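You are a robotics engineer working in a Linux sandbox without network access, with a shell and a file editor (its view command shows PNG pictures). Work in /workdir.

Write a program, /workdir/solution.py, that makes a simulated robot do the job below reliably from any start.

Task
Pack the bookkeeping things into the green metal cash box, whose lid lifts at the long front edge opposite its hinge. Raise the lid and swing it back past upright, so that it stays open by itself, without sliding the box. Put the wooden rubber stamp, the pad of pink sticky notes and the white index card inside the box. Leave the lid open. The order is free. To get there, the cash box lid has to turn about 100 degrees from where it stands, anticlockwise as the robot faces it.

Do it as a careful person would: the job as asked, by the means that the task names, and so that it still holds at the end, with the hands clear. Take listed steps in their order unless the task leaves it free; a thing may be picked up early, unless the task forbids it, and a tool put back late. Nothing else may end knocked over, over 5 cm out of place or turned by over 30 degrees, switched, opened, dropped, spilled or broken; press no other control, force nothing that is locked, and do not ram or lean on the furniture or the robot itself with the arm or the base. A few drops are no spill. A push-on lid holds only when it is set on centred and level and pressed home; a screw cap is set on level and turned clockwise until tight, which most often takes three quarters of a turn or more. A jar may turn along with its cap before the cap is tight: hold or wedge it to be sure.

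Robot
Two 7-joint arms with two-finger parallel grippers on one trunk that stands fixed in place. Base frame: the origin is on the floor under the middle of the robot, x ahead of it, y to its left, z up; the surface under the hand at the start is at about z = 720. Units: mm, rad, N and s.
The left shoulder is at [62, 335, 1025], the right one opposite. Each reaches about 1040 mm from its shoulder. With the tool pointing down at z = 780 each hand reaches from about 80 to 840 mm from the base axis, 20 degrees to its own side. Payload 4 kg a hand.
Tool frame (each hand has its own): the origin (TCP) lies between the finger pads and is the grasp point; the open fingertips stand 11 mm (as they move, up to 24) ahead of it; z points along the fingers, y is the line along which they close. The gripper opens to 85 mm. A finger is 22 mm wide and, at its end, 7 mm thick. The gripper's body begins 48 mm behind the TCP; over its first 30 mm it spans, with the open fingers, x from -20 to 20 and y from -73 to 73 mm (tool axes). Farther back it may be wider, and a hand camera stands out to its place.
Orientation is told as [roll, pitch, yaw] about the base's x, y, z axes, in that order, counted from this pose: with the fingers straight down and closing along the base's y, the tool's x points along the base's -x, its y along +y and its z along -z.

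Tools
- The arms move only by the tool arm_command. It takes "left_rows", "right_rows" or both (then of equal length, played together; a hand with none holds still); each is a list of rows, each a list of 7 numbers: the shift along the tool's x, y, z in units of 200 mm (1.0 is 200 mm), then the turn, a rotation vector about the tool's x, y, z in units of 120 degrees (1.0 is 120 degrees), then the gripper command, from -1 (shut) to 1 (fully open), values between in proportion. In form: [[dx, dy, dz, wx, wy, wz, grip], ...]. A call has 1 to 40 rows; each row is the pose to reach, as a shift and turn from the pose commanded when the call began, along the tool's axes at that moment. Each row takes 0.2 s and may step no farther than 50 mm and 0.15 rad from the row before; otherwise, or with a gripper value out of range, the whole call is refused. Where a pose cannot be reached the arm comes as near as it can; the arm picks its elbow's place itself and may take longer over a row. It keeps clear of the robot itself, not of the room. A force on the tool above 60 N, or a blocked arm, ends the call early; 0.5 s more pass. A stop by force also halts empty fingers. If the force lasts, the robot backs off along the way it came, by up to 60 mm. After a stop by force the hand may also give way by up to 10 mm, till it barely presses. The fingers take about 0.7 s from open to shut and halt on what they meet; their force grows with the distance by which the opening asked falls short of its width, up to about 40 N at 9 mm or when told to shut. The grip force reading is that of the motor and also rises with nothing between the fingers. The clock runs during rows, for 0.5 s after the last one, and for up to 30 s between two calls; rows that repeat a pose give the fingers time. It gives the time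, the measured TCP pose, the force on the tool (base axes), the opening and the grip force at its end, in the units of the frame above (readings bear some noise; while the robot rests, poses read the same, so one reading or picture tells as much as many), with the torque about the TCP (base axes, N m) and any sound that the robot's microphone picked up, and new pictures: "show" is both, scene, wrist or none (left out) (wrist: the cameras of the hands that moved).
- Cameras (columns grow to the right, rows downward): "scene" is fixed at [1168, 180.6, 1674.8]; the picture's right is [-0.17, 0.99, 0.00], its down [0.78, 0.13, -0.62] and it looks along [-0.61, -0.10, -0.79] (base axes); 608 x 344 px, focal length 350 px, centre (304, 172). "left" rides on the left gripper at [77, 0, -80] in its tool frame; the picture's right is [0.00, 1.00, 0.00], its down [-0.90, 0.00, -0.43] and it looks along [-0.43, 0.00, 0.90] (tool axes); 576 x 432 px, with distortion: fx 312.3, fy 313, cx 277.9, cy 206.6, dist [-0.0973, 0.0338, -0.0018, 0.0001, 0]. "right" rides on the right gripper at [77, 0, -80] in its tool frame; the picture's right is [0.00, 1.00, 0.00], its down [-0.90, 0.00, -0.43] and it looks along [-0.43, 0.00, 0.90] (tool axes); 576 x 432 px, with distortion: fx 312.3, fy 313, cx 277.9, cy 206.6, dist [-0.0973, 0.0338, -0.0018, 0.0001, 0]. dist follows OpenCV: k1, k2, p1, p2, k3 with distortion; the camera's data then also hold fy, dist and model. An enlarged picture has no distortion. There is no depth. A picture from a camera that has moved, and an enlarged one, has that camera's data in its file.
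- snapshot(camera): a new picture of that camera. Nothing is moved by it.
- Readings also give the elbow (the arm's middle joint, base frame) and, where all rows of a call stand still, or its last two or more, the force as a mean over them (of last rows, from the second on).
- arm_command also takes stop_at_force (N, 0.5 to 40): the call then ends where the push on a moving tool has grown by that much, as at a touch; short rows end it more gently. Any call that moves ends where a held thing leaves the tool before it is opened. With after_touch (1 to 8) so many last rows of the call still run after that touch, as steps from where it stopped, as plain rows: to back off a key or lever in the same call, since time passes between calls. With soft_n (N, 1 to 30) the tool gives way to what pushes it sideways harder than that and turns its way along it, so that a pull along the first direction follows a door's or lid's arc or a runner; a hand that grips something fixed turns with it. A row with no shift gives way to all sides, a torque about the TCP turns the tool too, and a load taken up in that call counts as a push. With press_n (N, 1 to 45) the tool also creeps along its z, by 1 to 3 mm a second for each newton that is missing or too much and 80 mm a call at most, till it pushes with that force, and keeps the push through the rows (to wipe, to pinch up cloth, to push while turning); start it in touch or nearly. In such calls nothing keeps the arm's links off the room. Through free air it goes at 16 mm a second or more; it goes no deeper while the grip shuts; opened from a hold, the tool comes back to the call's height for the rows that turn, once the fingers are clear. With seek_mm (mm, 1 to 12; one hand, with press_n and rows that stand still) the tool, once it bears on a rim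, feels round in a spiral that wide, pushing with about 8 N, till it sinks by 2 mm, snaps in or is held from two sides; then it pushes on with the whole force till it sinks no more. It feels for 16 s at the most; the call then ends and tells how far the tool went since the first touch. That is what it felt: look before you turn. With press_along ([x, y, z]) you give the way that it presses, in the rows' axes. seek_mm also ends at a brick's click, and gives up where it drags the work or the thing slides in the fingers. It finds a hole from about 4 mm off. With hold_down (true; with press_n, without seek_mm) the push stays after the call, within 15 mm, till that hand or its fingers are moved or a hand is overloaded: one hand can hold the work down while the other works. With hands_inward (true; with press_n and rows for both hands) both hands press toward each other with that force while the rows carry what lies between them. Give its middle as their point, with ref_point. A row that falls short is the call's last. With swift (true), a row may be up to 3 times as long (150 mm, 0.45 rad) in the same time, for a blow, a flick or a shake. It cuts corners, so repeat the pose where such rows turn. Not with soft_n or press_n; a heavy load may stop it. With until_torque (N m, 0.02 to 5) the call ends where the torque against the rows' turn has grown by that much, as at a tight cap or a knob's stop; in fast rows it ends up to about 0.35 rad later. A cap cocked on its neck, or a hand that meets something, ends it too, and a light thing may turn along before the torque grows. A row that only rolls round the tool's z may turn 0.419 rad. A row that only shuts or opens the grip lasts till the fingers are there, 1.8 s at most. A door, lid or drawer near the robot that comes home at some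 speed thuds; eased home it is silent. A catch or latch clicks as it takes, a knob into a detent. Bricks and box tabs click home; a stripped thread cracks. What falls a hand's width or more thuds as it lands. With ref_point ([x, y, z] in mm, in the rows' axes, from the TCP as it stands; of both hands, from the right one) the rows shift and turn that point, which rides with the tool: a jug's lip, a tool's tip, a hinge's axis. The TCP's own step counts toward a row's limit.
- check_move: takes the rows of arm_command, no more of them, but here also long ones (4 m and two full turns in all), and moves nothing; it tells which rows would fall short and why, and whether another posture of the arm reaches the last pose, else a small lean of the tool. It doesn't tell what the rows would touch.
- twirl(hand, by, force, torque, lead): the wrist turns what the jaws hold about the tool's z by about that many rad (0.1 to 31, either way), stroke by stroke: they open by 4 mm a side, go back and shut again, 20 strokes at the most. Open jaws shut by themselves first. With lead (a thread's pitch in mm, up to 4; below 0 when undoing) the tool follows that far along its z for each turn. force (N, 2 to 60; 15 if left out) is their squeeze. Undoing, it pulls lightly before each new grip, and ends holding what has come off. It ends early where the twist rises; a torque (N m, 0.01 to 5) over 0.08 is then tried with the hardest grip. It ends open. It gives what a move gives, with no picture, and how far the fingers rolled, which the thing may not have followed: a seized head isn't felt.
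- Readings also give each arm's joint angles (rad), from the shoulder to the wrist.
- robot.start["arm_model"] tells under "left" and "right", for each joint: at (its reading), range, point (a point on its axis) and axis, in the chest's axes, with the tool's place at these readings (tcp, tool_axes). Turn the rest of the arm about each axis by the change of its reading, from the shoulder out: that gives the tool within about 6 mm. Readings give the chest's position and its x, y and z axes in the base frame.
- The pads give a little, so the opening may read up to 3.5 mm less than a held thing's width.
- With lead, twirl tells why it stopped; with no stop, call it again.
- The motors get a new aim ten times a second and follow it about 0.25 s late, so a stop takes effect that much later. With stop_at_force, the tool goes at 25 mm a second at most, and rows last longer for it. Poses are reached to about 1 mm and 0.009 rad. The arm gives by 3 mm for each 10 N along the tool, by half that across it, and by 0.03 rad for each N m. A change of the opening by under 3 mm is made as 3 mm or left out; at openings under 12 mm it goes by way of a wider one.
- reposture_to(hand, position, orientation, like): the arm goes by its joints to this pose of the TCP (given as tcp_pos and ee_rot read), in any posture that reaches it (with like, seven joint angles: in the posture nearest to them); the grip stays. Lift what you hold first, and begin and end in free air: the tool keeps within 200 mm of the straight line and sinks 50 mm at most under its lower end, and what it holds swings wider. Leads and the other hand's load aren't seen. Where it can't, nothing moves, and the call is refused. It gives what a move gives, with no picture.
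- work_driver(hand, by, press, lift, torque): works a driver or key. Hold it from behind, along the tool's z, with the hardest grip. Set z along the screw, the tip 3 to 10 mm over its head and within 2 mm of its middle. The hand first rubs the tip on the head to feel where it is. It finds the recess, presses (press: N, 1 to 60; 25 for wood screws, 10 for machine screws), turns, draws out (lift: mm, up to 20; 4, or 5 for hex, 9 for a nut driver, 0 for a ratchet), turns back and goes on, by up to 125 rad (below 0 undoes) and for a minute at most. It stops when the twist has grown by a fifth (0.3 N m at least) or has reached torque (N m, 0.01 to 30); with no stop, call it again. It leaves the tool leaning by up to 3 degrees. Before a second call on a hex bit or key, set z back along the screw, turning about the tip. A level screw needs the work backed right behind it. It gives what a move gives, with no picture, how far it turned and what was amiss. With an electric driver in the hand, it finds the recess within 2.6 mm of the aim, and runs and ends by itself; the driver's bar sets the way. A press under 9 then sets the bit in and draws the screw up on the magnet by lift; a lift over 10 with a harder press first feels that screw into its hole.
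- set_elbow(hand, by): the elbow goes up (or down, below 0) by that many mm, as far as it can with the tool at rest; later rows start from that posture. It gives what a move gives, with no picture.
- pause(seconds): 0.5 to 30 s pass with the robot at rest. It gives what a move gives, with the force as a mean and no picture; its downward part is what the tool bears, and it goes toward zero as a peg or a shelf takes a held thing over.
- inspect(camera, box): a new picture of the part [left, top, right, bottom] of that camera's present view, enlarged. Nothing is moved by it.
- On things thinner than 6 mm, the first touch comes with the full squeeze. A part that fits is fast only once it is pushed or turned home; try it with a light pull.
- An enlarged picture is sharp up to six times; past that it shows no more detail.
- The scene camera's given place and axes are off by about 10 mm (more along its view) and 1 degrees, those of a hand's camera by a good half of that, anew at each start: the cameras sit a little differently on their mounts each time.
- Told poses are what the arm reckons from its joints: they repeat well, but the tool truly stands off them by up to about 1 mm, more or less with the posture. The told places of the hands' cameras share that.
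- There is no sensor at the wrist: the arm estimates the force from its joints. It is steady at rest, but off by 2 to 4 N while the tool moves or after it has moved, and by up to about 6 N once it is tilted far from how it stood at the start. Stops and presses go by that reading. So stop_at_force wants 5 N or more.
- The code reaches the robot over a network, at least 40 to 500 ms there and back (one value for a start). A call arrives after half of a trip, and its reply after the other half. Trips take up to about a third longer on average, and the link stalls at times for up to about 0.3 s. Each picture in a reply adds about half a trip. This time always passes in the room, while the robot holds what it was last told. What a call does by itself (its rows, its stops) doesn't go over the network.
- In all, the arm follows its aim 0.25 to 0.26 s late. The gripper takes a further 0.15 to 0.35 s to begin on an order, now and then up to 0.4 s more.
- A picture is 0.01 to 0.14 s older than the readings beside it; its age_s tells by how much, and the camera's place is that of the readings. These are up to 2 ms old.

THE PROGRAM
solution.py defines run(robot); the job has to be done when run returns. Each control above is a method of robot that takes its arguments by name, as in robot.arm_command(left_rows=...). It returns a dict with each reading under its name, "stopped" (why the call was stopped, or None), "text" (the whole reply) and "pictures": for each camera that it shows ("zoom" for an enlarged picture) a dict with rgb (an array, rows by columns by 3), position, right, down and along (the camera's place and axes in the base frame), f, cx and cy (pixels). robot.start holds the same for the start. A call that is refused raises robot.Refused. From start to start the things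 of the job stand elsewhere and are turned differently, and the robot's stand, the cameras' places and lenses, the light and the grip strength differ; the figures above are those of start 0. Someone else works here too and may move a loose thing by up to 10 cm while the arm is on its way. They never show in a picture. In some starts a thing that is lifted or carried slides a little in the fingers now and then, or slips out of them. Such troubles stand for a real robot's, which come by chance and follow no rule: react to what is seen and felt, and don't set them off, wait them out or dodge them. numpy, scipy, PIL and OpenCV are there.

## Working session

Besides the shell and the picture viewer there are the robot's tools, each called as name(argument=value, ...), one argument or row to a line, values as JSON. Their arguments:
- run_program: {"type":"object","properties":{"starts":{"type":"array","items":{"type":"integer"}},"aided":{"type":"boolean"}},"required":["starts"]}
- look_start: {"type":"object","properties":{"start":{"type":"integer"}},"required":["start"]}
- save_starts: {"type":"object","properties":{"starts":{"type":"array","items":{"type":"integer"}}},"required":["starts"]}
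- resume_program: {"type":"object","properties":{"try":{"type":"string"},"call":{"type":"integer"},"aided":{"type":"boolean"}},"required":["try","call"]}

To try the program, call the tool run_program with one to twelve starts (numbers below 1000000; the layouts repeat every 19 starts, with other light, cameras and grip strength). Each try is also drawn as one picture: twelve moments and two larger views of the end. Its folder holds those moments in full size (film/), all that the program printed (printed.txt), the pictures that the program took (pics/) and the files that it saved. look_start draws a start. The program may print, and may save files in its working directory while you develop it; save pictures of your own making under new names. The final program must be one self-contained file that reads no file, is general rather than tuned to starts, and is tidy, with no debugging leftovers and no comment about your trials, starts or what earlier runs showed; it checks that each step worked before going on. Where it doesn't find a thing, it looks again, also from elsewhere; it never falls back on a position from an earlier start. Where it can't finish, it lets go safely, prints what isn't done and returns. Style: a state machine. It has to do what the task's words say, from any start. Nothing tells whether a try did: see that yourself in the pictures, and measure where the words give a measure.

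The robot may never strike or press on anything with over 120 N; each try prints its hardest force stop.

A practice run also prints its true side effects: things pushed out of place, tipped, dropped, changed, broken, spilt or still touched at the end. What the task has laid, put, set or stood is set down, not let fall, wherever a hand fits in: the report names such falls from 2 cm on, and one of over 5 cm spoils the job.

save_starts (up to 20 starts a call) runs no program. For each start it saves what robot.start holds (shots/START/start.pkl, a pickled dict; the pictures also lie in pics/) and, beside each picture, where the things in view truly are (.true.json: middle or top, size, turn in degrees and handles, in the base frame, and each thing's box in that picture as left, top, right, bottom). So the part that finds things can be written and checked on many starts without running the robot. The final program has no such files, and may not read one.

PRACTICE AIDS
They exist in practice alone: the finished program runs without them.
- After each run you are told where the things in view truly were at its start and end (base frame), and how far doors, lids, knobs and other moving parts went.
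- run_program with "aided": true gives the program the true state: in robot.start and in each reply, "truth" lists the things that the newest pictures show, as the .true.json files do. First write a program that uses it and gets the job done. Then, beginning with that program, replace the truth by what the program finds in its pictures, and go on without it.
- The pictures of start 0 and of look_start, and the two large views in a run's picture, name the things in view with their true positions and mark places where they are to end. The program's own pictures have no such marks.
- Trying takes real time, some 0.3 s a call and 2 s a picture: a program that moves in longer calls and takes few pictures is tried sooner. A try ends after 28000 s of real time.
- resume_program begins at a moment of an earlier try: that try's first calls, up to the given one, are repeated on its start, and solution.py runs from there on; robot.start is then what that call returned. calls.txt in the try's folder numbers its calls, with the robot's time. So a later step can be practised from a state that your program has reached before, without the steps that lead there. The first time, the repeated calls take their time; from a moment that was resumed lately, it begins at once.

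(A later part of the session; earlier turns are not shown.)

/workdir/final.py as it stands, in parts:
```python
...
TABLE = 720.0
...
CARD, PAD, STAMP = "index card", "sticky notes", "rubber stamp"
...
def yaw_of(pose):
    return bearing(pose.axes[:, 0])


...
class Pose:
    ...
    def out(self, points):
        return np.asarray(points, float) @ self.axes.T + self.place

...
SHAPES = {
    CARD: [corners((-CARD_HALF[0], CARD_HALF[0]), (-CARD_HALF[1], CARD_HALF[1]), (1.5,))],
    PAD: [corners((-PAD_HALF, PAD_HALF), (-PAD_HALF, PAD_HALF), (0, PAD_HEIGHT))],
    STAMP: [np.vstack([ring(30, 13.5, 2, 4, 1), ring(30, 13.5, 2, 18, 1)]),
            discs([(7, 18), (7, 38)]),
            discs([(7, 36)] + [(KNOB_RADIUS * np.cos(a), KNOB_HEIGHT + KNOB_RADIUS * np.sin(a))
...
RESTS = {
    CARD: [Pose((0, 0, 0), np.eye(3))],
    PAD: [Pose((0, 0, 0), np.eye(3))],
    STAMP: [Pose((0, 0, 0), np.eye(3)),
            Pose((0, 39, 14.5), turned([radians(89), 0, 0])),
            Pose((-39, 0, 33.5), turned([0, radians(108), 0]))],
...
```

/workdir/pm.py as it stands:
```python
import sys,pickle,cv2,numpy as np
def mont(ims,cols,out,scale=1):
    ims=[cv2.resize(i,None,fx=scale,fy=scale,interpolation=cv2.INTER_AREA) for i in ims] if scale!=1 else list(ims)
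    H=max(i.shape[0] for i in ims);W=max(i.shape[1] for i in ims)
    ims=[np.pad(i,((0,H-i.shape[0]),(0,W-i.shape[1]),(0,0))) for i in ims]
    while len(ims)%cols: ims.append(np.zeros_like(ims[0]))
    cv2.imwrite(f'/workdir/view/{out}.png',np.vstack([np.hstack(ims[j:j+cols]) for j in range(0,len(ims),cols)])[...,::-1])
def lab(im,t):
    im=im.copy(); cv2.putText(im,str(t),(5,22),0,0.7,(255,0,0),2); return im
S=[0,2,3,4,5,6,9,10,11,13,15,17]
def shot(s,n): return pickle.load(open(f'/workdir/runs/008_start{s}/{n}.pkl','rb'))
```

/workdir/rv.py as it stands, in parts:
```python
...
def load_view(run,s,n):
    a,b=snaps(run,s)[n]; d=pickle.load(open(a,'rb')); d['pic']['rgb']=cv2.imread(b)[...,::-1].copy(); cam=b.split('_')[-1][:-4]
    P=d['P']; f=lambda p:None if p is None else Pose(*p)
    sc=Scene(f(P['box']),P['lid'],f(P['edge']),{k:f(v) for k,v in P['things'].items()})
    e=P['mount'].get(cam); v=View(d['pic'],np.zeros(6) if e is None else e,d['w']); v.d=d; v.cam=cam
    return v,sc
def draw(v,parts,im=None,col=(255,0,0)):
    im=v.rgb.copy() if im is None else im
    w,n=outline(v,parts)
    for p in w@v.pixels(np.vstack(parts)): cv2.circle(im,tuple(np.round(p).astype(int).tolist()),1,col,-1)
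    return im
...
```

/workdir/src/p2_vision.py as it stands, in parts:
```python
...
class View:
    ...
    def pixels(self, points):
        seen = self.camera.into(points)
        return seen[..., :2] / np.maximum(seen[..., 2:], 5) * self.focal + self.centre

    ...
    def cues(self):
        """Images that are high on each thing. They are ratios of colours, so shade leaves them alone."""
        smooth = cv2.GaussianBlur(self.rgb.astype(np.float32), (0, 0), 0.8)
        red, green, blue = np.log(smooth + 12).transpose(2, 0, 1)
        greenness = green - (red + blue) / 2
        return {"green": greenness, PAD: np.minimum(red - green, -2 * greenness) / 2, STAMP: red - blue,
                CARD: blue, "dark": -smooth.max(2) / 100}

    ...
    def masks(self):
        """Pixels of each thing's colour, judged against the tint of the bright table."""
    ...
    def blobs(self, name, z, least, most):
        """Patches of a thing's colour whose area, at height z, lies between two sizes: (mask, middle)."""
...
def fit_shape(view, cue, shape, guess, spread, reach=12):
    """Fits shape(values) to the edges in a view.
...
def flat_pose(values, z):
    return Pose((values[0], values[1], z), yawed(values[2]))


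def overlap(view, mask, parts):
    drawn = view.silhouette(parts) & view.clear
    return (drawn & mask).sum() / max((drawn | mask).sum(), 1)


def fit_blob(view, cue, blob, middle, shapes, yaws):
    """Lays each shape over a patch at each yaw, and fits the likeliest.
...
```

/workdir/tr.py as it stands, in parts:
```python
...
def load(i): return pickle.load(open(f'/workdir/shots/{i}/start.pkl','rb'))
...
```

```bash
cd /workdir && python3 lg.py 013 8 28 62 | cut -c1-170; echo ------; python3 lg.py 013 5 28 62 q | cut -c1-190; echo; python3 lg.py 013 9 12 34 q | cut -c1-190
```

```text
 #28 snap left 
 see_solid pad [(0.98,[561.5,194.9,720,22.3],1.0)]
STATE grasp pad 
 #29 arm_ l n=7 [562,194.5,827.5] F [-1.2,0.7,0.4] w 85.0 0.0
 #30 snap left 
 see_solid pad [(0.98,[561.4,195.3,720,22.3],1.0)]
 #31 arm_ l n=2 [561.2,195.2,781] F [0.2,1.3,-0.9] w 85.0 0.1
 #32 snap left 
 see_solid pad [(0.76,[560.8,194.9,720,22.4],1.0)]
 #33 arm_ l n=1 [560.6,195.8,761.7] F [0.7,0.8,-0.6] w 85.0 0.1
 #34 arm_ l n=7 stop_at [560.3,194.5,737.3] F [-0.5,0.7,1.1] w 85.0 0.1
 #35 arm_ l n=3 [560.1,194.6,737.5] F [-0.5,0.7,1.1] w 76.0 33.4
 #36 arm_ l n=4 [559.9,194.3,812.3] F [-0.2,0.5,-0.1] w 76.0 33.8
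STATE set_down pad 
 #37 snap right  T:pad [561,194,800],113,0
 track_box (0.25,[520,-184.6,720,44.4],-0.0)
 track_box (0.81,[522.9,-181.7,720,45.2],105.0)
 #38 arm_ l n=23 [428.4,84.9,816.4] F [0.5,1.4,-1.1] w 49.5 2.4 stopped in row 9 (left hand): the held thing left the tool
TROUBLE set_down the left arm stopped: stopped in row 9 (left hand): the held thing left the tool
STATE recover pad 
 #39 paus l n=0 [428.5,84.7,816.4] F [0.5,1.2,-0.7] w 0.0 27.1
 #40 paus l n=0 [428.5,84.8,816.4] F [0.5,1.2,-0.7] w 0.0 27.2
 #41 arm_ l n=3 [428.5,84.7,816.4] F [0.5,1.2,-0.7] w 84.6 0.0
 #42 arm_ l n=4 [428.3,85.4,891.9] F [0.8,0.5,-0.9] w 84.6 0.1
STATE check pad 
 #43 arm_ l n=4 [384.5,114.4,838.4] F [1,1.2,-1.2] w 84.6 0.0
 #44 snap left  T:pad [448,86,725],70,0
 see_solid pad [(0.97,[448.2,86.1,720,69.9],1.0)]
STATE locate pad 
 #45 arm_ l n=1 [404.5,114.2,838.7] F [-1.1,0.4,-1.7] w 84.6 0.2
 #46 snap left 
 see_solid pad [(0.98,[448.4,86,720,70 ],1.0)]
STATE grasp pad 
 #47 arm_ l n=4 [447.8,86.9,826.9] F [0.3,0.1,-0.1] w 84.6 0.0
 #48 snap left 
 see_solid pad [(0.99,[448.6,86.3,720,70 ],1.0)]
 #49 arm_ l n=2 [449.5,85.9,781.5] F [1.3,1.7,0.1] w 84.6 0.0
 #50 snap left 
 see_solid pad [(0.98,[448,86.5,720,70 ],1.0)]
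 #51 arm_ l n=1 [447.9,86.3,761.7] F [0.1,1.3,-0.1] w 84.6 0.1
 #52 arm_ l n=7 stop_at [447.7,86.7,737.3] F [0.5,0.2,0.5] w 84.6 0.0
 #53 arm_ l n=3 [447.9,86.7,737.5] F [0.1,0.4,3.1] w 76.0 34.0
 #54 arm_ l n=4 [447.6,86.8,812] F [0.9,0.7,-0.7] w 76.0 33.4
STATE set_down pad 
 #55 snap right  T:pad [447,87,799],70,0
 track_box (0.25,[520,-184.6,720,44.5],-0.0)
 track_box (0.81,[522.9,-181.7,720,45.2],105.0)
 #56 arm_ l n=26 [491.3,-179.5,815.6] F [0,0.9,-0.4] w 21.1 1.8 stopped in row 26 (left hand): the held thing left the tool
TROUBLE set_down the left arm stopped: stopped in row 26 (left hand): the held thing left the tool
STATE recover pad 
 #57 paus l n=0 [491.2,-179.5,815.4] F [0,2,0.4] w 0.0 21.4
 #58 paus l n=0 [491.2,-179.5,815.5] F [0,2,0.5] w 0.0 21.2
 #59 arm_ l n=3 [491.3,-179.5,815.6] F [0,2,0.5] w 85.0 0.1
 #60 arm_ l n=4 [491,-178.9,890.5] F [0.6,0.8,-1] w 85.0 0.2
STATE check pad 
 #61 arm_ l n=13 [458.4,-139.2,838.8] F [-0.4,0.4,-1.1] w 85.0 0.1
 #62 snap left  T:pad [480,-167,729],-47,0
 see_solid pad [(0.98,[480.8,-166.8,724,43 ],1.0)]
STATE locate card 
------
 #28 arm_ l n=9 stop_at [356.8,-38,738.5] F [-0.3,1.8,0.5] w 76.0 21.2 q [0.98,0.85,0.36,1.78,-0.78,0.72,-0.88] stopped in row 9 (left hand): the force on the tool changed by as much as was 
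 #29 arm_ l n=3 [356.8,-38,738.6] F [0.9,1.5,0] w 85.3 0.2 q [0.99,0.84,0.36,1.79,-0.78,0.72,-0.88]
 #30 arm_ l n=4 [356.5,-37.7,813.8] F [1.4,1.3,1.1] w 85.3 0.0 q [1.04,0.7,0.44,1.76,-0.67,0.87,-1]
STATE check pad 
 #31 arm_ l n=15 [323.4,2,838.2] F [-0.4,-0.8,0.5] w 85.3 0.0 q [0.87,0.42,-0.02,2.32,-0.24,-0.02,0.25]
 #32 snap left  T:pad [356,-39,725],-45,0
 see_solid pad [(0.97,[355.9,-38.5,720,45 ],1.0)]
STATE open_lid pad 
 #33 arm_ l n=12 [501.1,266,1005.5] F [0.5,-0.6,-1.5] w 85.3 0.0 q [0.08,0.37,-0.08,1.54,0.03,1.24,1.41]
 #34 arm_ r n=13 [461.5,-243.4,854.6] F [-2,0,-0.9] w 85.3 0.1 q [2.66,-0.7,2.15,1.94,0.74,0.92,1.48]
 #35 snap right 
 track_box (0.61,[518.8,-185.5,720,45.1],-0.0)
 #36 arm_ r n=2 [462,-243.3,915.2] F [-1.5,0.4,-1.4] w 85.3 0.1 q [2.59,-0.6,2.06,1.86,0.62,1.05,1.58]
 #37 arm_ r n=3 [462,-243.3,914.9] F [-2.2,0.3,-1.9] w 70.0 0.1 q [2.59,-0.6,2.06,1.85,0.62,1.06,1.58]
 #38 arm_ r n=12 [435,-274.7,950.1] F [1.5,-3.3,0.2] w 70.4 0.1 q [1.52,-1.56,1.63,2.41,0.82,0.29,2.33]
 #39 arm_ r n=4 [435.2,-274.4,799.9] F [3.1,-0.6,0.2] w 70.4 0.1 q [1.48,-1.88,2,2.29,1.06,0.31,2.6]
 #40 arm_ r n=4 [454.8,-255,799.8] F [3,-3,1.5] w 70.4 0.1 q [1.6,-1.82,2.02,2.28,1.09,0.2,2.52]
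 #41 arm_ r n=1 [454.7,-254.9,801] F [0.7,-2.8,1.6] w 70.4 0.1 q [1.59,-1.84,2.03,2.29,1.09,0.19,2.53]
 #42 arm_ r n=40 [618.3,-87.4,939] F [-1.7,-2.3,-0.2] w 63.1 0.1 q [3.06,-1,1.97,1.1,0.89,1.48,1.47]
 #43 arm_ r n=4 [622.8,-81.4,935.6] F [-1.3,1,0.9] w 79.9 0.1 q [3.06,-1.07,1.85,1.08,1.01,1.54,1.43]
 #44 arm_ r n=2 [622,-83.3,970.9] F [0.6,-1.8,0] w 79.9 0.1 q [3.06,-1.1,1.67,1.01,1.13,1.68,1.41]
TROUBLE open_lid the right arm fell short
STATE recover pad 
 #45 paus l n=0 [501.1,265.5,1005.4] F [2.2,0.5,0.8] w 85.3 0.1 q [0.09,0.37,-0.08,1.54,0.03,1.24,1.41]
 #46 paus l n=0 [501.1,265.5,1005.4] F [2.2,0.4,0.9] w 85.3 0.1 q [0.09,0.37,-0.08,1.54,0.03,1.24,1.41]
STATE open_lid pad 
 #47 arm_ r n=12 [462.8,-242.2,854.3] F [-0.5,-0.2,0.5] w 85.3 0.1 q [2.52,-1.12,1.6,1.93,1.15,1.39,1.1] [heard: click]
 #48 snap right  T:lid [519,-188,796],-0,None
 track_box (0.62,[519.4,-184.7,720,45.2],-0.0)
 #49 arm_ r n=2 [462.5,-242.2,914.8] F [-0.5,2.2,-1.6] w 85.3 0.0 q [2.49,-1.03,1.51,1.85,1.03,1.48,1.16]
 #50 arm_ r n=3 [462.4,-241.9,914.5] F [-0.4,1.7,-1.8] w 70.0 0.0 q [2.49,-1.03,1.51,1.85,1.03,1.48,1.16]
 #51 arm_ r n=12 [436.3,-274,950.9] F [2.5,-3,1.2] w 70.0 0.2 q [1.62,-1.98,1.2,2.4,1.33,0.83,1.76]
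 #52 arm_ r n=4 [436,-273.3,799.2] F [4.7,-2.4,0.4] w 70.0 0.0 q [1.44,-2,1.91,2.29,1.26,0.46,2.4]
 #53 arm_ r n=4 [456.1,-253,800.6] F [2.2,-3.7,0.9] w 70.0 0.0 q [1.56,-1.95,1.92,2.29,1.37,0.35,2.26]
 #54 arm_ r n=40 [616.7,-85.8,940.6] F [-0.9,-0.9,-0.1] w 63.6 0.0 q [3.06,-0.99,1.98,1.1,0.88,1.47,1.48]
 #55 arm_ r n=4 [623.9,-80.7,935] F [-0.9,-0.4,2.6] w 79.9 0.0 q [3.06,-1.08,1.82,1.07,1.04,1.56,1.42]
 #56 arm_ r n=2 [623.3,-82,964.8] F [-0.2,0.6,1.4] w 79.9 0.1 q [3.06,-1.11,1.67,1.02,1.14,1.68,1.41]
TROUBLE open_lid the right arm fell short
STATE recover pad 
 #57 paus l n=0 [501.1,265.4,1005.4] F [1.3,0.4,-1.7] w 85.3 0.1 q [0.09,0.37,-0.08,1.54,0.03,1.24,1.4]
 #58 paus l n=0 [501.1,265.4,1005.4] F [1.4,0.4,-1.8] w 85.3 0.0 q [0.09,0.37,-0.08,1.54,0.03,1.24,1.4]
STATE open_lid pad 
 #59 arm_ r n=12 [462.1,-240.8,854.5] F [1.2,-1,1] w 84.8 0.0 q [2.52,-1.12,1.6,1.93,1.15,1.39,1.09] [heard: click]
 #60 snap right  T:box [521,-186,746],-45,0
 track_box (0.63,[519.9,-184.4,720,45.1],-0.0)
 #61 arm_ r n=2 [461.9,-240.8,915.3] F [0.1,0.2,-0.9] w 84.8 0.1 q [2.49,-1.03,1.5,1.85,1.03,1.48,1.16]
 #62 arm_ r n=3 [461.7,-240.6,914.9] F [0.5,-0.4,-0.5] w 70.0 0.1 q [2.49,-1.03,1.5,1.85,1.03,1.48,1.16]

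 #12 arm_ l n=13 [500.4,265,1004.6] F [-0.1,-0.4,-0.3] w 85.1 0.1 q [0.31,0.36,0.24,1.55,-0.09,1.24,1.51]
 #13 arm_ r n=13 [460.1,-247.4,854.5] F [-0.2,1,-0.8] w 85.1 0.1 q [2.57,-0.8,1.98,1.95,0.88,1.02,1.35]
 #14 snap right 
 track_box (0.66,[518.6,-185.9,720,45 ],-0.0)
 #15 arm_ r n=2 [460.8,-247.2,914.3] F [0.9,1.2,1.6] w 85.1 0.0 q [2.51,-0.72,1.87,1.86,0.76,1.16,1.44]
 #16 arm_ r n=3 [460.9,-247,915.8] F [0.5,0.8,2] w 70.4 0.1 q [2.51,-0.72,1.87,1.86,0.75,1.16,1.45]
 #17 arm_ r n=12 [435.4,-274.6,949.8] F [-1.3,2.5,1.8] w 70.4 0.1 q [1.53,-1.64,1.55,2.41,1.05,0.38,2.08]
 #18 arm_ r n=4 [435.1,-273.9,799.9] F [-1.4,3.1,0.6] w 70.4 0.0 q [1.43,-2,1.91,2.3,1.27,0.46,2.39]
 #19 arm_ r n=4 [454.1,-254.8,800.3] F [1.1,2.2,0.9] w 70.1 0.1 q [1.55,-1.96,1.92,2.28,1.34,0.36,2.3]
 #20 arm_ r n=40 [618.3,-88.5,939.2] F [-0.1,1.3,0.8] w 63.7 0.2 q [3.06,-1,1.98,1.1,0.88,1.47,1.48]
 #21 arm_ r n=4 [622.8,-81.6,935.5] F [0.6,1.4,0.9] w 80.8 0.0 q [3.06,-1.06,1.87,1.07,0.99,1.53,1.44]
 #22 arm_ r n=2 [620.4,-84.5,982.8] F [0.1,2.1,0.5] w 80.8 0.0 q [3.06,-1.14,1.54,1,1.23,1.76,1.38]
 #23 arm_ r n=1 [622,-85.3,986.9] F [0.7,1.7,0.5] w 80.8 0.1 q [3.06,-1.12,1.57,0.99,1.19,1.75,1.4]
TROUBLE open_lid the right arm fell short
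STATE recover pad 
 #24 paus l n=0 [500.7,265.2,1004.3] F [-0.4,-1.9,0.2] w 85.1 0.1 q [0.31,0.36,0.24,1.55,-0.09,1.24,1.51]
 #25 paus l n=0 [500.7,265.2,1004.3] F [-0.5,-2,0.1] w 85.1 0.1 q [0.31,0.36,0.24,1.55,-0.09,1.24,1.51]
STATE open_lid pad 
 #26 arm_ r n=12 [461.4,-242.8,855] F [0.8,2.4,-0.7] w 85.1 0.0 q [2.52,-1.2,1.52,1.94,1.2,1.49,1.04]
 #27 snap right  T:lid [612,-96,854],105,None
 track_box (0.25,[522.3,-185.5,720,39 ],0.0)
TROUBLE open_lid the box has moved
STATE recover pad 
 #28 paus l n=0 [500.7,265.2,1004.3] F [-0.4,-1.7,-0.2] w 85.1 0.1 q [0.31,0.36,0.24,1.55,-0.09,1.24,1.51]
 #29 paus l n=0 [500.7,265.1,1004.3] F [-0.3,-1.7,-0.2] w 85.1 0.0 q [0.31,0.36,0.24,1.55,-0.09,1.24,1.51]
STATE find_box pad 
 #30 snap right 
 track_box (0.21,[481.6,-182.2,720,44.1],0.0)
 #31 arm_ r n=12 [482.1,-182.3,1020.2] F [0,0.9,0.3] w 85.1 0.0 q [2.7,-1,1.35,1.53,0.98,1.78,2.52]
 #32 snap right 
 track_box (0.23,[511.8,-203.1,720,44.8],-0.0)
 #33 arm_ r n=22 [462.6,-478.9,970.3] F [0.2,3.6,1.6] w 85.1 0.0 q [1.64,-1.53,1.48,1.46,0.37,1.48,1.43]
STATE open_lid pad 
 #34 arm_ r n=13 [455.1,-259.4,855.1] F [0.8,1.8,0] w 85.1 0.0 q [2.48,-0.97,1.74,1.97,1.05,1.22,1.2]
```

```bash
cd /workdir && for s in 2 3 4 5 6 7 8 9 10; do echo "== $s"; grep -m1 "right_joint" runs/013_start$s/calls.txt | cut -c1-100; python3 lg.py 013 $s 0 5 q | grep "arm_ r" | sed 's/F \[.*\] w.* q/q/' | cut -c1-150; done; python3 - <<'EOF'
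import pickle,numpy as np
for s in range(19):
    d=pickle.load(open(f'/workdir/shots/{s}/start.pkl','rb'))
    print(s,d['left_joint angles'],d['right_joint angles'],d['left_tcp_pos'],d['right_tcp_pos'],d['chest position'])
print([np.round(r,2).tolist() for r in d['arm_model']['left']['range']])
EOF
```

```text
== 2
 #2 arm_ r n=6 [519.5,-258.3,1020] q [2.53,-0.82,1.64,1.47,0.81,1.6,2.92]
 #4 arm_ r n=22 [470.8,-534.9,970] q [1.7,-1.28,1.93,1.23,0,1.6,1.83]
== 3
 #2 arm_ r n=6 [515.7,-187.8,1020.1] q [-0.35,0.78,-1.34,1.37,0.75,1.56,2.84]
 #4 arm_ r n=22 [468,-466,968.7] q [-1.39,1.2,-1.14,1.43,-0.1,1.4,1.87]
 #5 arm_ r n=1 [468.7,-465.6,970.2] q [-1.39,1.2,-1.15,1.43,-0.11,1.4,1.87]
== 4
 #2 arm_ r n=6 [552.1,-154.2,1020.2] q [-0.08,0.66,-0.84,1.2,0.48,1.47,3.06]
 #4 arm_ r n=22 [506.3,-430,969.9] q [-1.15,1,-0.73,1.43,-0.48,1.42,2.14]
== 5
 #2 arm_ r n=6 [517.1,-185.6,1019.6] q [2.72,-0.83,1.67,1.41,0.82,1.61,2.79]
 #3 arm_ r n=1 [517.4,-187.1,1020.8] q [2.7,-0.82,1.66,1.43,0.83,1.59,2.78]
 #5 arm_ r n=22 [469.8,-463.1,970.1] q [1.67,-1.26,1.86,1.49,0.01,1.38,1.77]
== 6
 #2 arm_ r n=6 [555.7,-223.1,1019.6] q [-0.39,0.88,-1.42,1.26,0.87,1.66,2.9]
 #4 arm_ r n=22 [506.3,-499.4,969.5] q [-1.32,1.32,-1.26,1.2,0.03,1.52,1.74]
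== 7
 #2 arm_ r n=6 [482.5,-219.6,1020.3] q [-0.41,0.54,-1.07,1.51,0.47,1.37,3.06]
 #4 arm_ r n=22 [434.4,-498.2,970.6] q [-1.4,1.09,-0.92,1.41,-0.26,1.52,2.07]
== 8
 #2 arm_ r n=6 [515.6,-185.5,1019.3] q [-0.22,0.59,-0.92,1.37,0.46,1.41,3.06]
 #3 arm_ r n=1 [517.4,-188.3,1020.5] q [-0.23,0.58,-0.92,1.38,0.46,1.4,3.06]
 #5 arm_ r n=22 [469,-463.5,970.1] q [-1.27,1.03,-0.81,1.44,-0.38,1.46,2.11]
== 9
 #2 arm_ r n=6 [514.6,-186.7,1019.4] q [2.7,-0.92,1.52,1.43,0.92,1.7,2.7]
 #4 arm_ r n=22 [467.8,-467,970.6] q [1.64,-1.38,1.68,1.48,0.18,1.4,1.6]
== 10
 #2 arm_ r n=6 [516,-185,1019.3] q [-0.34,0.76,-1.32,1.37,0.74,1.55,2.84]
 #4 arm_ r n=22 [467.8,-463.3,969.3] q [-1.39,1.18,-1.11,1.44,-0.14,1.39,1.9]
0 [0.374, 0.052, -0.188, 1.4, 0.01, 1.689, 2.581] [-0.73, 0.328, -1.388, 1.492, 0.323, 1.587, 2.499] [342.4, 155.7, 1172.9] [397.5, -231.3, 1122.7] [0.0, 0.0, 1024.8]
1 [0.166, 0.356, -0.515, 1.328, 0.173, 1.499, 2.475] [-0.862, 0.506, -1.492, 1.412, 0.508, 1.67, 2.578] [445.7, 113.4, 1089.6] [441.8, -316.2, 1121.3] [0.1, -0.1, 1025.0]
2 [0.34, 0.604, -0.339, 0.946, 0.188, 1.62, 2.531] [2.246, -0.529, 1.611, 1.504, 0.529, 1.606, 2.532] [538.4, 70.4, 1078.6] [453.7, -299.8, 1096.4] [0.1, -0.1, 1024.7]
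3 [0.604, 0.148, -0.038, 1.319, 0.005, 1.672, 2.501] [-0.681, 0.546, -1.367, 1.44, 0.536, 1.578, 2.494] [361.0, 106.2, 1163.9] [466.4, -278.5, 1083.2] [0.1, -0.0, 1024.8]
4 [-0.126, 0.166, -0.555, 1.419, 0.087, 1.581, 2.721] [0.005, 0.295, -0.627, 1.293, 0.171, 1.606, 2.538] [408.9, 209.9, 1134.2] [433.6, -152.0, 1131.3] [0.0, -0.0, 1024.7]
5 [0.089, 0.195, -0.349, 1.525, 0.066, 1.433, 2.702] [2.272, -0.436, 1.442, 1.47, 0.438, 1.714, 2.365] [418.7, 189.7, 1085.6] [397.4, -231.7, 1147.7] [0.0, 0.1, 1024.8]
6 [0.485, 0.202, -0.244, 1.262, 0.049, 1.686, 2.421] [-0.77, 0.59, -1.538, 1.403, 0.595, 1.689, 2.461] [366.2, 85.6, 1163.6] [455.5, -297.1, 1109.8] [0.1, -0.1, 1024.8]
7 [0.384, 0.094, -0.227, 1.4, 0.021, 1.649, 2.534] [-0.426, 0.127, -0.792, 1.457, 0.087, 1.593, 2.782] [350.5, 135.9, 1159.5] [393.0, -238.5, 1141.2] [-0.0, 0.0, 1024.9]
8 [0.065, 0.314, -0.593, 1.251, 0.176, 1.627, 2.52] [0.604, 0.133, -0.016, 1.292, 0.002, 1.719, 2.522] [437.9, 139.6, 1135.1] [357.5, -117.3, 1178.7] [0.0, 0.1, 1024.8]
9 [0.168, 0.337, -0.492, 1.299, 0.157, 1.543, 2.501] [2.255, -0.565, 1.265, 1.522, 0.55, 1.773, 2.22] [443.9, 120.1, 1105.6] [388.8, -246.6, 1140.7] [0.0, -0.0, 1024.8]
10 [-0.454, 0.412, -1.274, 1.403, 0.393, 1.606, 2.361] [-0.625, 0.393, -1.407, 1.426, 0.387, 1.644, 2.4] [421.6, 184.6, 1117.3] [406.7, -214.0, 1131.3] [0.1, 0.1, 1024.9]
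11 [0.363, 0.382, -0.316, 1.204, 0.117, 1.569, 2.484] [2.283, -0.412, 1.454, 1.391, 0.419, 1.78, 2.396] [452.2, 82.1, 1107.4] [396.2, -233.2, 1171.6] [0.3, 0.1, 1024.8]
12 [0.372, 0.407, -0.328, 1.253, 0.127, 1.503, 2.459] [2.107, -0.52, 1.223, 1.567, 0.496, 1.744, 2.3] [453.8, 72.1, 1081.9] [375.0, -266.8, 1140.5] [0.0, 0.0, 1024.7]
13 [0.03, 0.218, -0.469, 1.363, 0.098, 1.583, 2.653] [-0.318, 0.202, -0.813, 1.395, 0.147, 1.607, 2.66] [422.9, 180.0, 1131.2] [409.0, -210.7, 1141.1] [-0.0, -0.2, 1024.8]
14 [0.55, 0.175, -0.133, 1.346, 0.023, 1.625, 2.463] [-0.284, 0.169, -0.723, 1.45, 0.112, 1.562, 2.709] [364.3, 94.6, 1146.1] [405.0, -217.8, 1129.3] [0.0, 0.1, 1024.9]
15 [-0.15, 0.269, -0.735, 1.433, 0.18, 1.508, 2.566] [-0.504, 0.513, -1.168, 1.382, 0.469, 1.545, 2.517] [424.6, 176.4, 1103.7] [483.7, -247.1, 1079.8] [-0.2, -0.0, 1024.9]
16 [0.11, 0.321, -0.522, 1.377, 0.157, 1.487, 2.52] [-1.045, 0.401, -1.745, 1.536, 0.396, 1.67, 2.471] [439.8, 133.7, 1089.8] [369.0, -273.7, 1139.4] [-0.0, -0.1, 1024.7]
17 [0.515, 0.145, -0.141, 1.395, 0.021, 1.602, 2.491] [-0.251, 0.204, -0.73, 1.525, 0.136, 1.463, 2.66] [360.4, 108.3, 1142.0] [411.2, -206.2, 1095.5] [0.1, 0.1, 1024.9]
18 [0.026, 0.278, -0.548, 1.435, 0.143, 1.47, 2.571] [2.176, -0.55, 1.213, 1.517, 0.529, 1.803, 2.253] [431.7, 158.9, 1090.1] [378.9, -261.0, 1152.3] [0.0, -0.0, 1024.8]
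[[-3.05, 3.05], [-2.2, 2.2], [-3.05, 3.05], [0.03, 2.53], [-3.05, 3.05], [-2.04, 2.04], [-3.05, 3.05]]
```

```bash
cd /workdir && python3 lg.py 013 7 60 76 q | cut -c1-190; cat kin.py | head -60
```

```text
 #60 arm_ l n=13 [532.3,283.4,838.1] F [-1,-1.7,1.5] w 85.1 0.0 q [0.41,0.51,0.44,2.16,-1.21,0.25,1.2]
 #61 snap left 
 see_card [(1,[585.1,276.3,720,70.7],1.0)]
 see_table_edge [575.2 286.3 720 134.9]
STATE slide_card card 
STATE pinch_card card 
 #62 arm_ l n=4 [503.4,342.5,943] F [0.9,1.7,-0.4] w 85.1 0.0 q [0.6,0.26,0.84,2.12,-0.66,0.54,0.83]
 #63 arm_ l n=1 [503.8,343.8,942.3] F [1.3,1.1,0.9] w 85.1 0.1 q [0.61,0.26,0.85,2.12,-0.64,0.53,0.8]
 #64 reposture_to REFUSED it found no way there; nothing moved
STATE recover card 
 #65 paus l n=0 [503.6,343.6,942.4] F [1.3,0.9,0.8] w 85.1 0.0 q [0.61,0.26,0.85,2.12,-0.64,0.53,0.8]
 #66 paus l n=0 [503.6,343.7,942.3] F [1.2,0.9,0.9] w 85.1 0.0 q [0.61,0.26,0.85,2.12,-0.64,0.53,0.8]
 #67 arm_ l n=4 [501.9,265.4,1004.5] F [0.3,2.3,1.5] w 85.1 0.0 q [1.08,0.16,1.06,2,-0.26,0.67,0.23]
 #68 repo l n=0 [502.4,264.9,1004.6] F [1,-1,-0.3] w 85.1 0.1 q [0.57,0.39,0.61,1.56,-0.23,1.25,1.65]
STATE locate card 
 #69 arm_ l n=13 [530.6,282,838.9] F [1.3,-1.5,0.1] w 85.1 0.1 q [0.42,0.51,0.44,2.16,-1.18,0.24,1.16]
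 #70 arm_ l n=1 [533.2,282.4,838.6] F [0.3,-0.8,-1.1] w 85.1 0.1 q [0.39,0.51,0.41,2.16,-1.21,0.23,1.19]
 #71 snap left 
 see_card [(1,[585.1,276.2,720,70.8],1.0)]
 see_table_edge [575.2 286.1 720 134.9]
STATE slide_card card 
STATE pinch_card card 
 #72 arm_ l n=4 [502.8,343.2,942.3] F [-0.4,-1.9,0.4] w 85.1 0.0 q [0.58,0.25,0.83,2.12,-0.66,0.52,0.82]
 #73 reposture_to REFUSED it found no way there; nothing moved
STATE recover card 
 #74 paus l n=0 [502.9,343,942] F [-0.3,-2,0.5] w 85.1 0.1 q [0.59,0.25,0.83,2.12,-0.65,0.52,0.82]
 #75 paus l n=0 [502.9,343,942] F [-0.4,-1.9,0.5] w 85.1 0.1 q [0.59,0.25,0.83,2.12,-0.65,0.52,0.82]
 #76 arm_ l n=4 [502.1,264.4,1004.8] F [1,0.4,0] w 85.1 0.0 q [1.01,0.14,0.98,2,-0.24,0.65,0.21]
import numpy as np
from scipy.spatial.transform import Rotation as Rot
from scipy.optimize import least_squares
class Kin:
    def __init__(s,start,h):
        m=start['arm_model'][h]; s.c=np.array(start['chest position'])
        s.at=np.array(m['at']); s.lo,s.hi=np.array(m['range']).T; s.pt=np.array(m['point'])+s.c; s.ax=np.array(m['axis']); s.ax/=np.linalg.norm(s.ax,axis=1)[:,None]
        s.tcp=np.array(m['tcp'])+s.c; s.R=np.array(m['tool_axes']).T
    def fk(s,q):
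        R=np.eye(3);t=np.zeros(3);pts=[];axs=[]
        Ms=Rot.from_rotvec(s.ax*(q-s.at)[:,None]).as_matrix()
        for i in range(7):
            pts.append(R@s.pt[i]+t); axs.append(R@s.ax[i])
            t=t+R@(s.pt[i]-Ms[i]@s.pt[i]); R=R@Ms[i]
        return R@s.tcp+t,R@s.R,np.array(pts),np.array(axs)
    def ik(s,p,R,q0,iters=60):
        q=np.array(q0,float)
        for _ in range(iters):
            a,A,pts,axs=s.fk(q)
            e=np.r_[(p-a)/300,Rot.from_matrix(R@A.T).as_rotvec()]
            if np.linalg.norm(e)<1e-4: break
            J=np.vstack([np.cross(axs,a-pts).T/300,axs.T])
            free=np.ones(7,bool)
            for _ in range(3):
                Jf=J*free
                d=Jf.T@np.linalg.solve(Jf@Jf.T+1e-3*np.eye(6),e)
                d*=min(1,0.3/max(1e-9,np.abs(d).max()))
                bad=(q+d<s.lo)|(q+d>s.hi)
                if not (bad&free).any(): break
                free&=~bad
            q=np.clip(q+d,s.lo,s.hi)
        return q,np.linalg.norm(e[:3])*300,np.linalg.norm(e[3:])
```

```bash
cd /workdir && python3 lg.py 013 4 48 62 s | cut -c1-170; python3 lg.py 013 7 128 175 s | cut -c1-170
```

```text
 #50 snap left 
 see_card []
TROUBLE slide_card the card has moved
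STATE recover card 
STATE locate card 
 #57 snap left 
 see_card [(0.99,[841.9,305.8,720,69.9],1.0)]
 see_table_edge None
STATE slide_card card 
 #59 snap left 
 see_card []
TROUBLE slide_card the card has moved
STATE recover card 
 #130 snap left 
 see_solid stamp [(0.72,[522.3,161.2,753.5,-120.8],-0.3)]
 #133 snap left 
 see_solid stamp []
 see_colour_in_box stamp None
 #135 snap left 
 see_solid stamp []
 see_colour_in_box stamp None
 #138 snap left 
 see_solid stamp []
 see_colour_in_box stamp None
 #140 snap left 
 see_solid stamp []
 see_colour_in_box stamp None
TROUBLE check the stamp is not where it was put
STATE recover stamp 
STATE locate stamp 
 #143 snap scene 
 see_solid stamp []
 #145 snap left 
 see_solid stamp []
 see_colour_in_box stamp None
 #148 snap left 
 see_solid stamp []
 see_colour_in_box stamp None
 #150 snap left 
 see_solid stamp [(0.62,[529.5,157,753.5,-112.7],-0.3)]
 #152 snap left 
 see_solid stamp []
 see_colour_in_box stamp None
 #154 snap left 
 see_solid stamp [(0.69,[523.6,161.3,753.5,-120 ],-0.3)]
 #156 snap left 
 see_solid stamp []
 see_colour_in_box stamp None
 #158 snap left 
 see_solid stamp []
 see_colour_in_box stamp None
 #160 snap left 
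 see_solid stamp []
 see_colour_in_box stamp None
 #163 snap left 
 see_solid stamp []
 see_colour_in_box stamp None
TROUBLE locate the stamp was not found
STATE recover stamp 
STATE locate stamp 
 #166 snap scene 
 see_solid stamp []
 #168 snap left 
 see_solid stamp []
 see_colour_in_box stamp None
 #171 snap left 
 see_solid stamp []
 see_colour_in_box stamp None
 #173 snap left 
 see_solid stamp []
 see_colour_in_box stamp None
 #175 snap left 
 see_solid stamp [(0.69,[524.2,160.6,753.5,-119.1],-0.3)]
```

```bash
cd /workdir && rm -f view/a.png; python3 lg.py 013 7 108 128 | cut -c1-170; python3 rv.py 3 013:4:57,59 013:7:130,133,150,152
```

```text
 #108 arm_ l n=1 [705.4,115,813.3] F [-0.2,-1.3,1] w 85.1 0.1
 #109 arm_ l n=7 stop_at [705.3,114.3,787.2] F [-0.3,0.3,0.9] w 85.1 0.0
 #110 arm_ l n=3 [705.3,114.3,787.2] F [-0.4,0.3,1.1] w 31.1 29.5
 #111 arm_ l n=4 [705,113.7,862.3] F [-1.4,0,-0.8] w 31.1 29.8
STATE set_down stamp 
 #112 snap right  T:stamp [705,115,833],29,0
 track_box (0.24,[484.9,-221.4,720,45.2],-0.0)
 track_box (0.77,[487,-219.1,720,45.7],105.0)
 #113 arm_ l n=24 [449.1,130.4,866.8] F [0.8,-0.6,2.1] w 0.0 23.0 stopped in row 12 (left hand): the held thing left the tool
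TROUBLE set_down the left arm stopped: stopped in row 12 (left hand): the held thing left the tool
STATE recover stamp 
 #114 paus l n=0 [449.1,130.7,866.6] F [0.7,-0.7,2.1] w 0.0 22.5
 #115 paus l n=0 [449.1,130.7,866.6] F [0.7,-0.7,2.2] w 0.0 23.1
STATE check stamp 
 #116 arm_ l n=13 [402.5,155.2,878.9] F [0.2,-1.1,0.4] w 84.8 0.1
 #117 snap left  T:stamp [541,196,736],-34,89 T:card [585,278,721],-109,0
 see_solid stamp []
 see_colour_in_box stamp None
 #118 snap scene 
 see_solid stamp []
 #119 arm_ l n=4 [355.2,180.3,958.1] F [0.4,-1.2,-1.6] w 84.8 0.0
 #120 snap left 
 see_solid stamp []
 see_colour_in_box stamp None
 #121 arm_ l n=11 [419.9,-136.4,955.6] F [-1.2,-1,0.1] w 84.8 0.1
 #122 arm_ l n=1 [418.1,-135.1,957.3] F [0.5,0,0.5] w 84.8 0.1
 #123 snap left 
 see_solid stamp []
 see_colour_in_box stamp None
 #124 arm_ l n=9 [429.8,114.5,957] F [-1.1,-2,0] w 84.8 0.0
 #125 snap left 
 see_solid stamp []
 see_colour_in_box stamp None
 #126 arm_ l n=7 [598.6,187.5,957] F [-0.6,-1,0.3] w 84.8 0.0
 #127 snap left 
 see_solid stamp []
 see_colour_in_box stamp None
 #128 arm_ l n=6 [693.5,322.4,959.3] F [0.9,-0.1,-1.1] w 84.8 0.0
```

View /workdir/view/a.png

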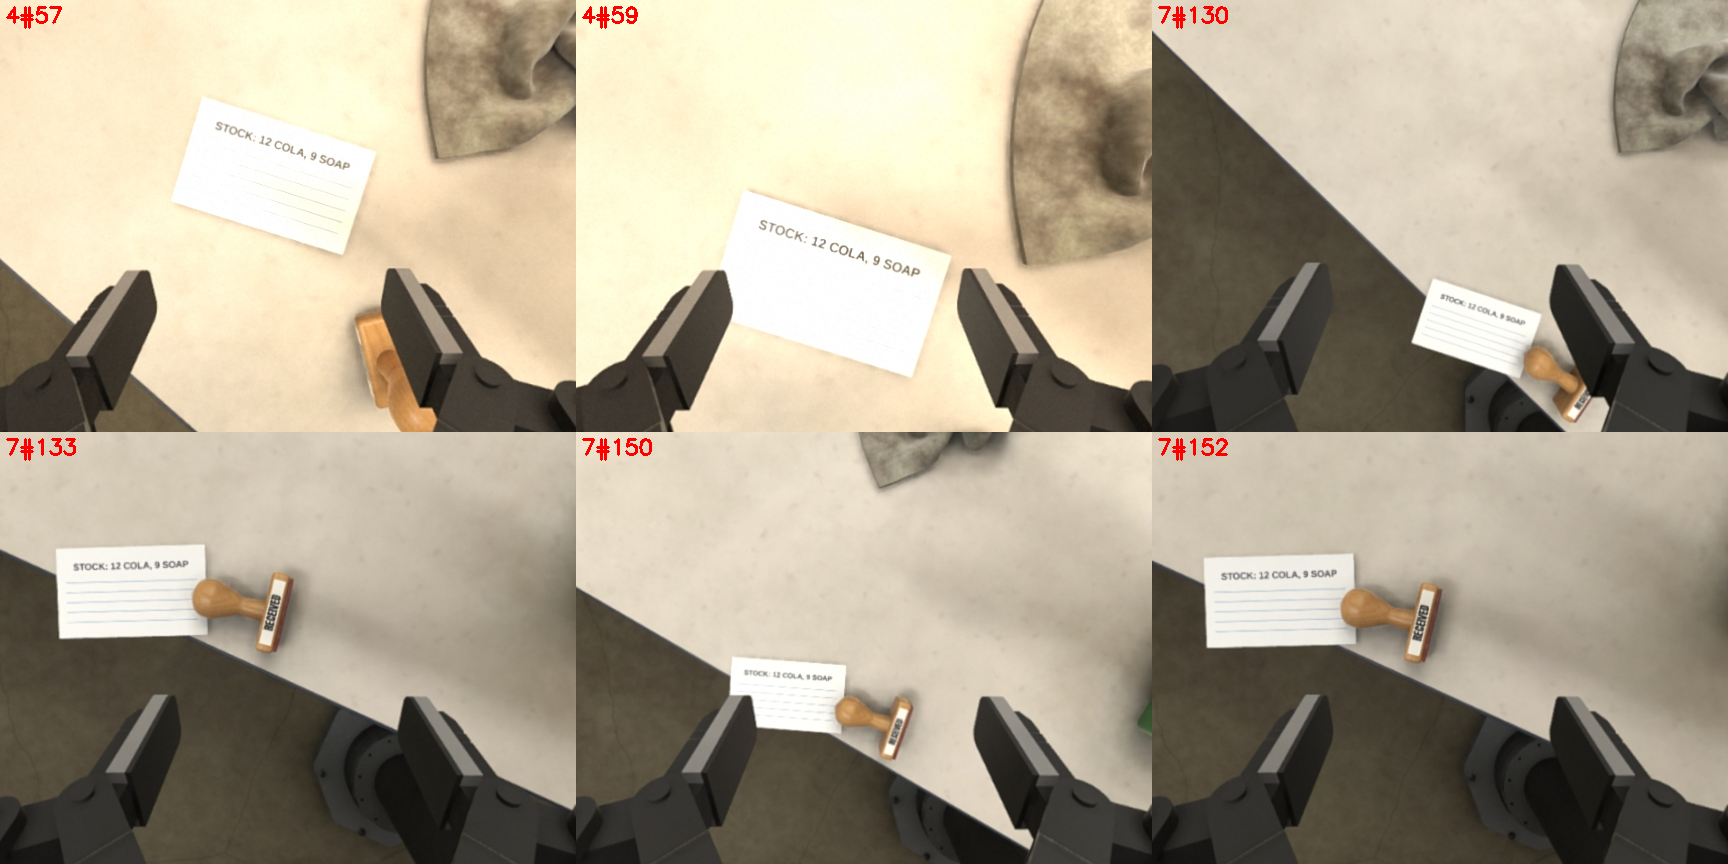

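```bash
cd /workdir && rm -f view/a.png; cat > t9.py <<'EOF'
from rv import *
v,sc=load_view('013',4,59); c=sc.things[CARD]
print(fit_shape(v,CARD,lambda x:[flat_pose(x,TABLE).out(SHAPES[CARD][0])],(*c.place[:2],yaw_of(c)),(10,10,.1),5))
px=v.pixels(c.out([(0,0,0),(0,50,0),(0,-50,0),(80,0,0),(-80,0,0)])).astype(int)
print([v.rgb[y-3:y+3,x-3:x+3].mean((0,1)) for x,y in px])
ims=[(np.clip((v.cues[CARD]-5.3)/0.3,0,1)*255).astype(np.uint8)[...,None].repeat(3,2),(v.masks[CARD]*255).astype(np.uint8)[...,None].repeat(3,2)]
v,sc=load_view('013',7,133)
ims+=[cv2.resize(v.rgb[100:244,160:352],None,fx=3,fy=3),cv2.resize((v.masks[STAMP]*255).astype(np.uint8)[100:244,160:352],None,fx=3,fy=3)[...,None].repeat(3,2)]
ims.append(cv2.resize((np.clip(v.cues[STAMP],0,1)*255).astype(np.uint8)[100:244,160:352],None,fx=3,fy=3)[...,None].repeat(3,2))
for blob,middle in v.blobs(STAMP,750,800,5000):
    for rest in RESTS[STAMP]:
        sh=lambda x:[(flat_pose(x,TABLE)*rest).out(p) for p in SHAPES[STAMP]]
        q,i,x=fit_blob(v,STAMP,blob,middle,[sh],radians(np.arange(0,360,20)))
        print(middle,q,x,overlap(v,blob,sh(x)))
        if rest is RESTS[STAMP][1]: ims.append(cv2.resize(draw(v,sh(x))[100:244,160:352],None,fx=3,fy=3))
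mont(ims[:6],3,'a',1)
EOF
python3 t9.py
```

```text
(array([842. , 305.9,   1.2]), np.float64(1.0), np.float64(0.8642857142857143))
[array([254.5, 254.5, 254.3]), array([254.3, 238.8, 205.4]), array([254.5, 232.1, 194.7]), array([254.3, 253.8, 220.1]), array([252.9, 241.8, 205.2])]
[544.2 200.  750. ] 0.4444444444444444 [540.2 203.8   1. ] 0.6165584415584415
[544.2 200.  750. ] 0.30952380952380953 [548.5 203.9   2.5] 0.42453306410903585
[544.2 200.  750. ] 0.2463768115942029 [557.3 209.7   1. ] 0.4211195928753181
```

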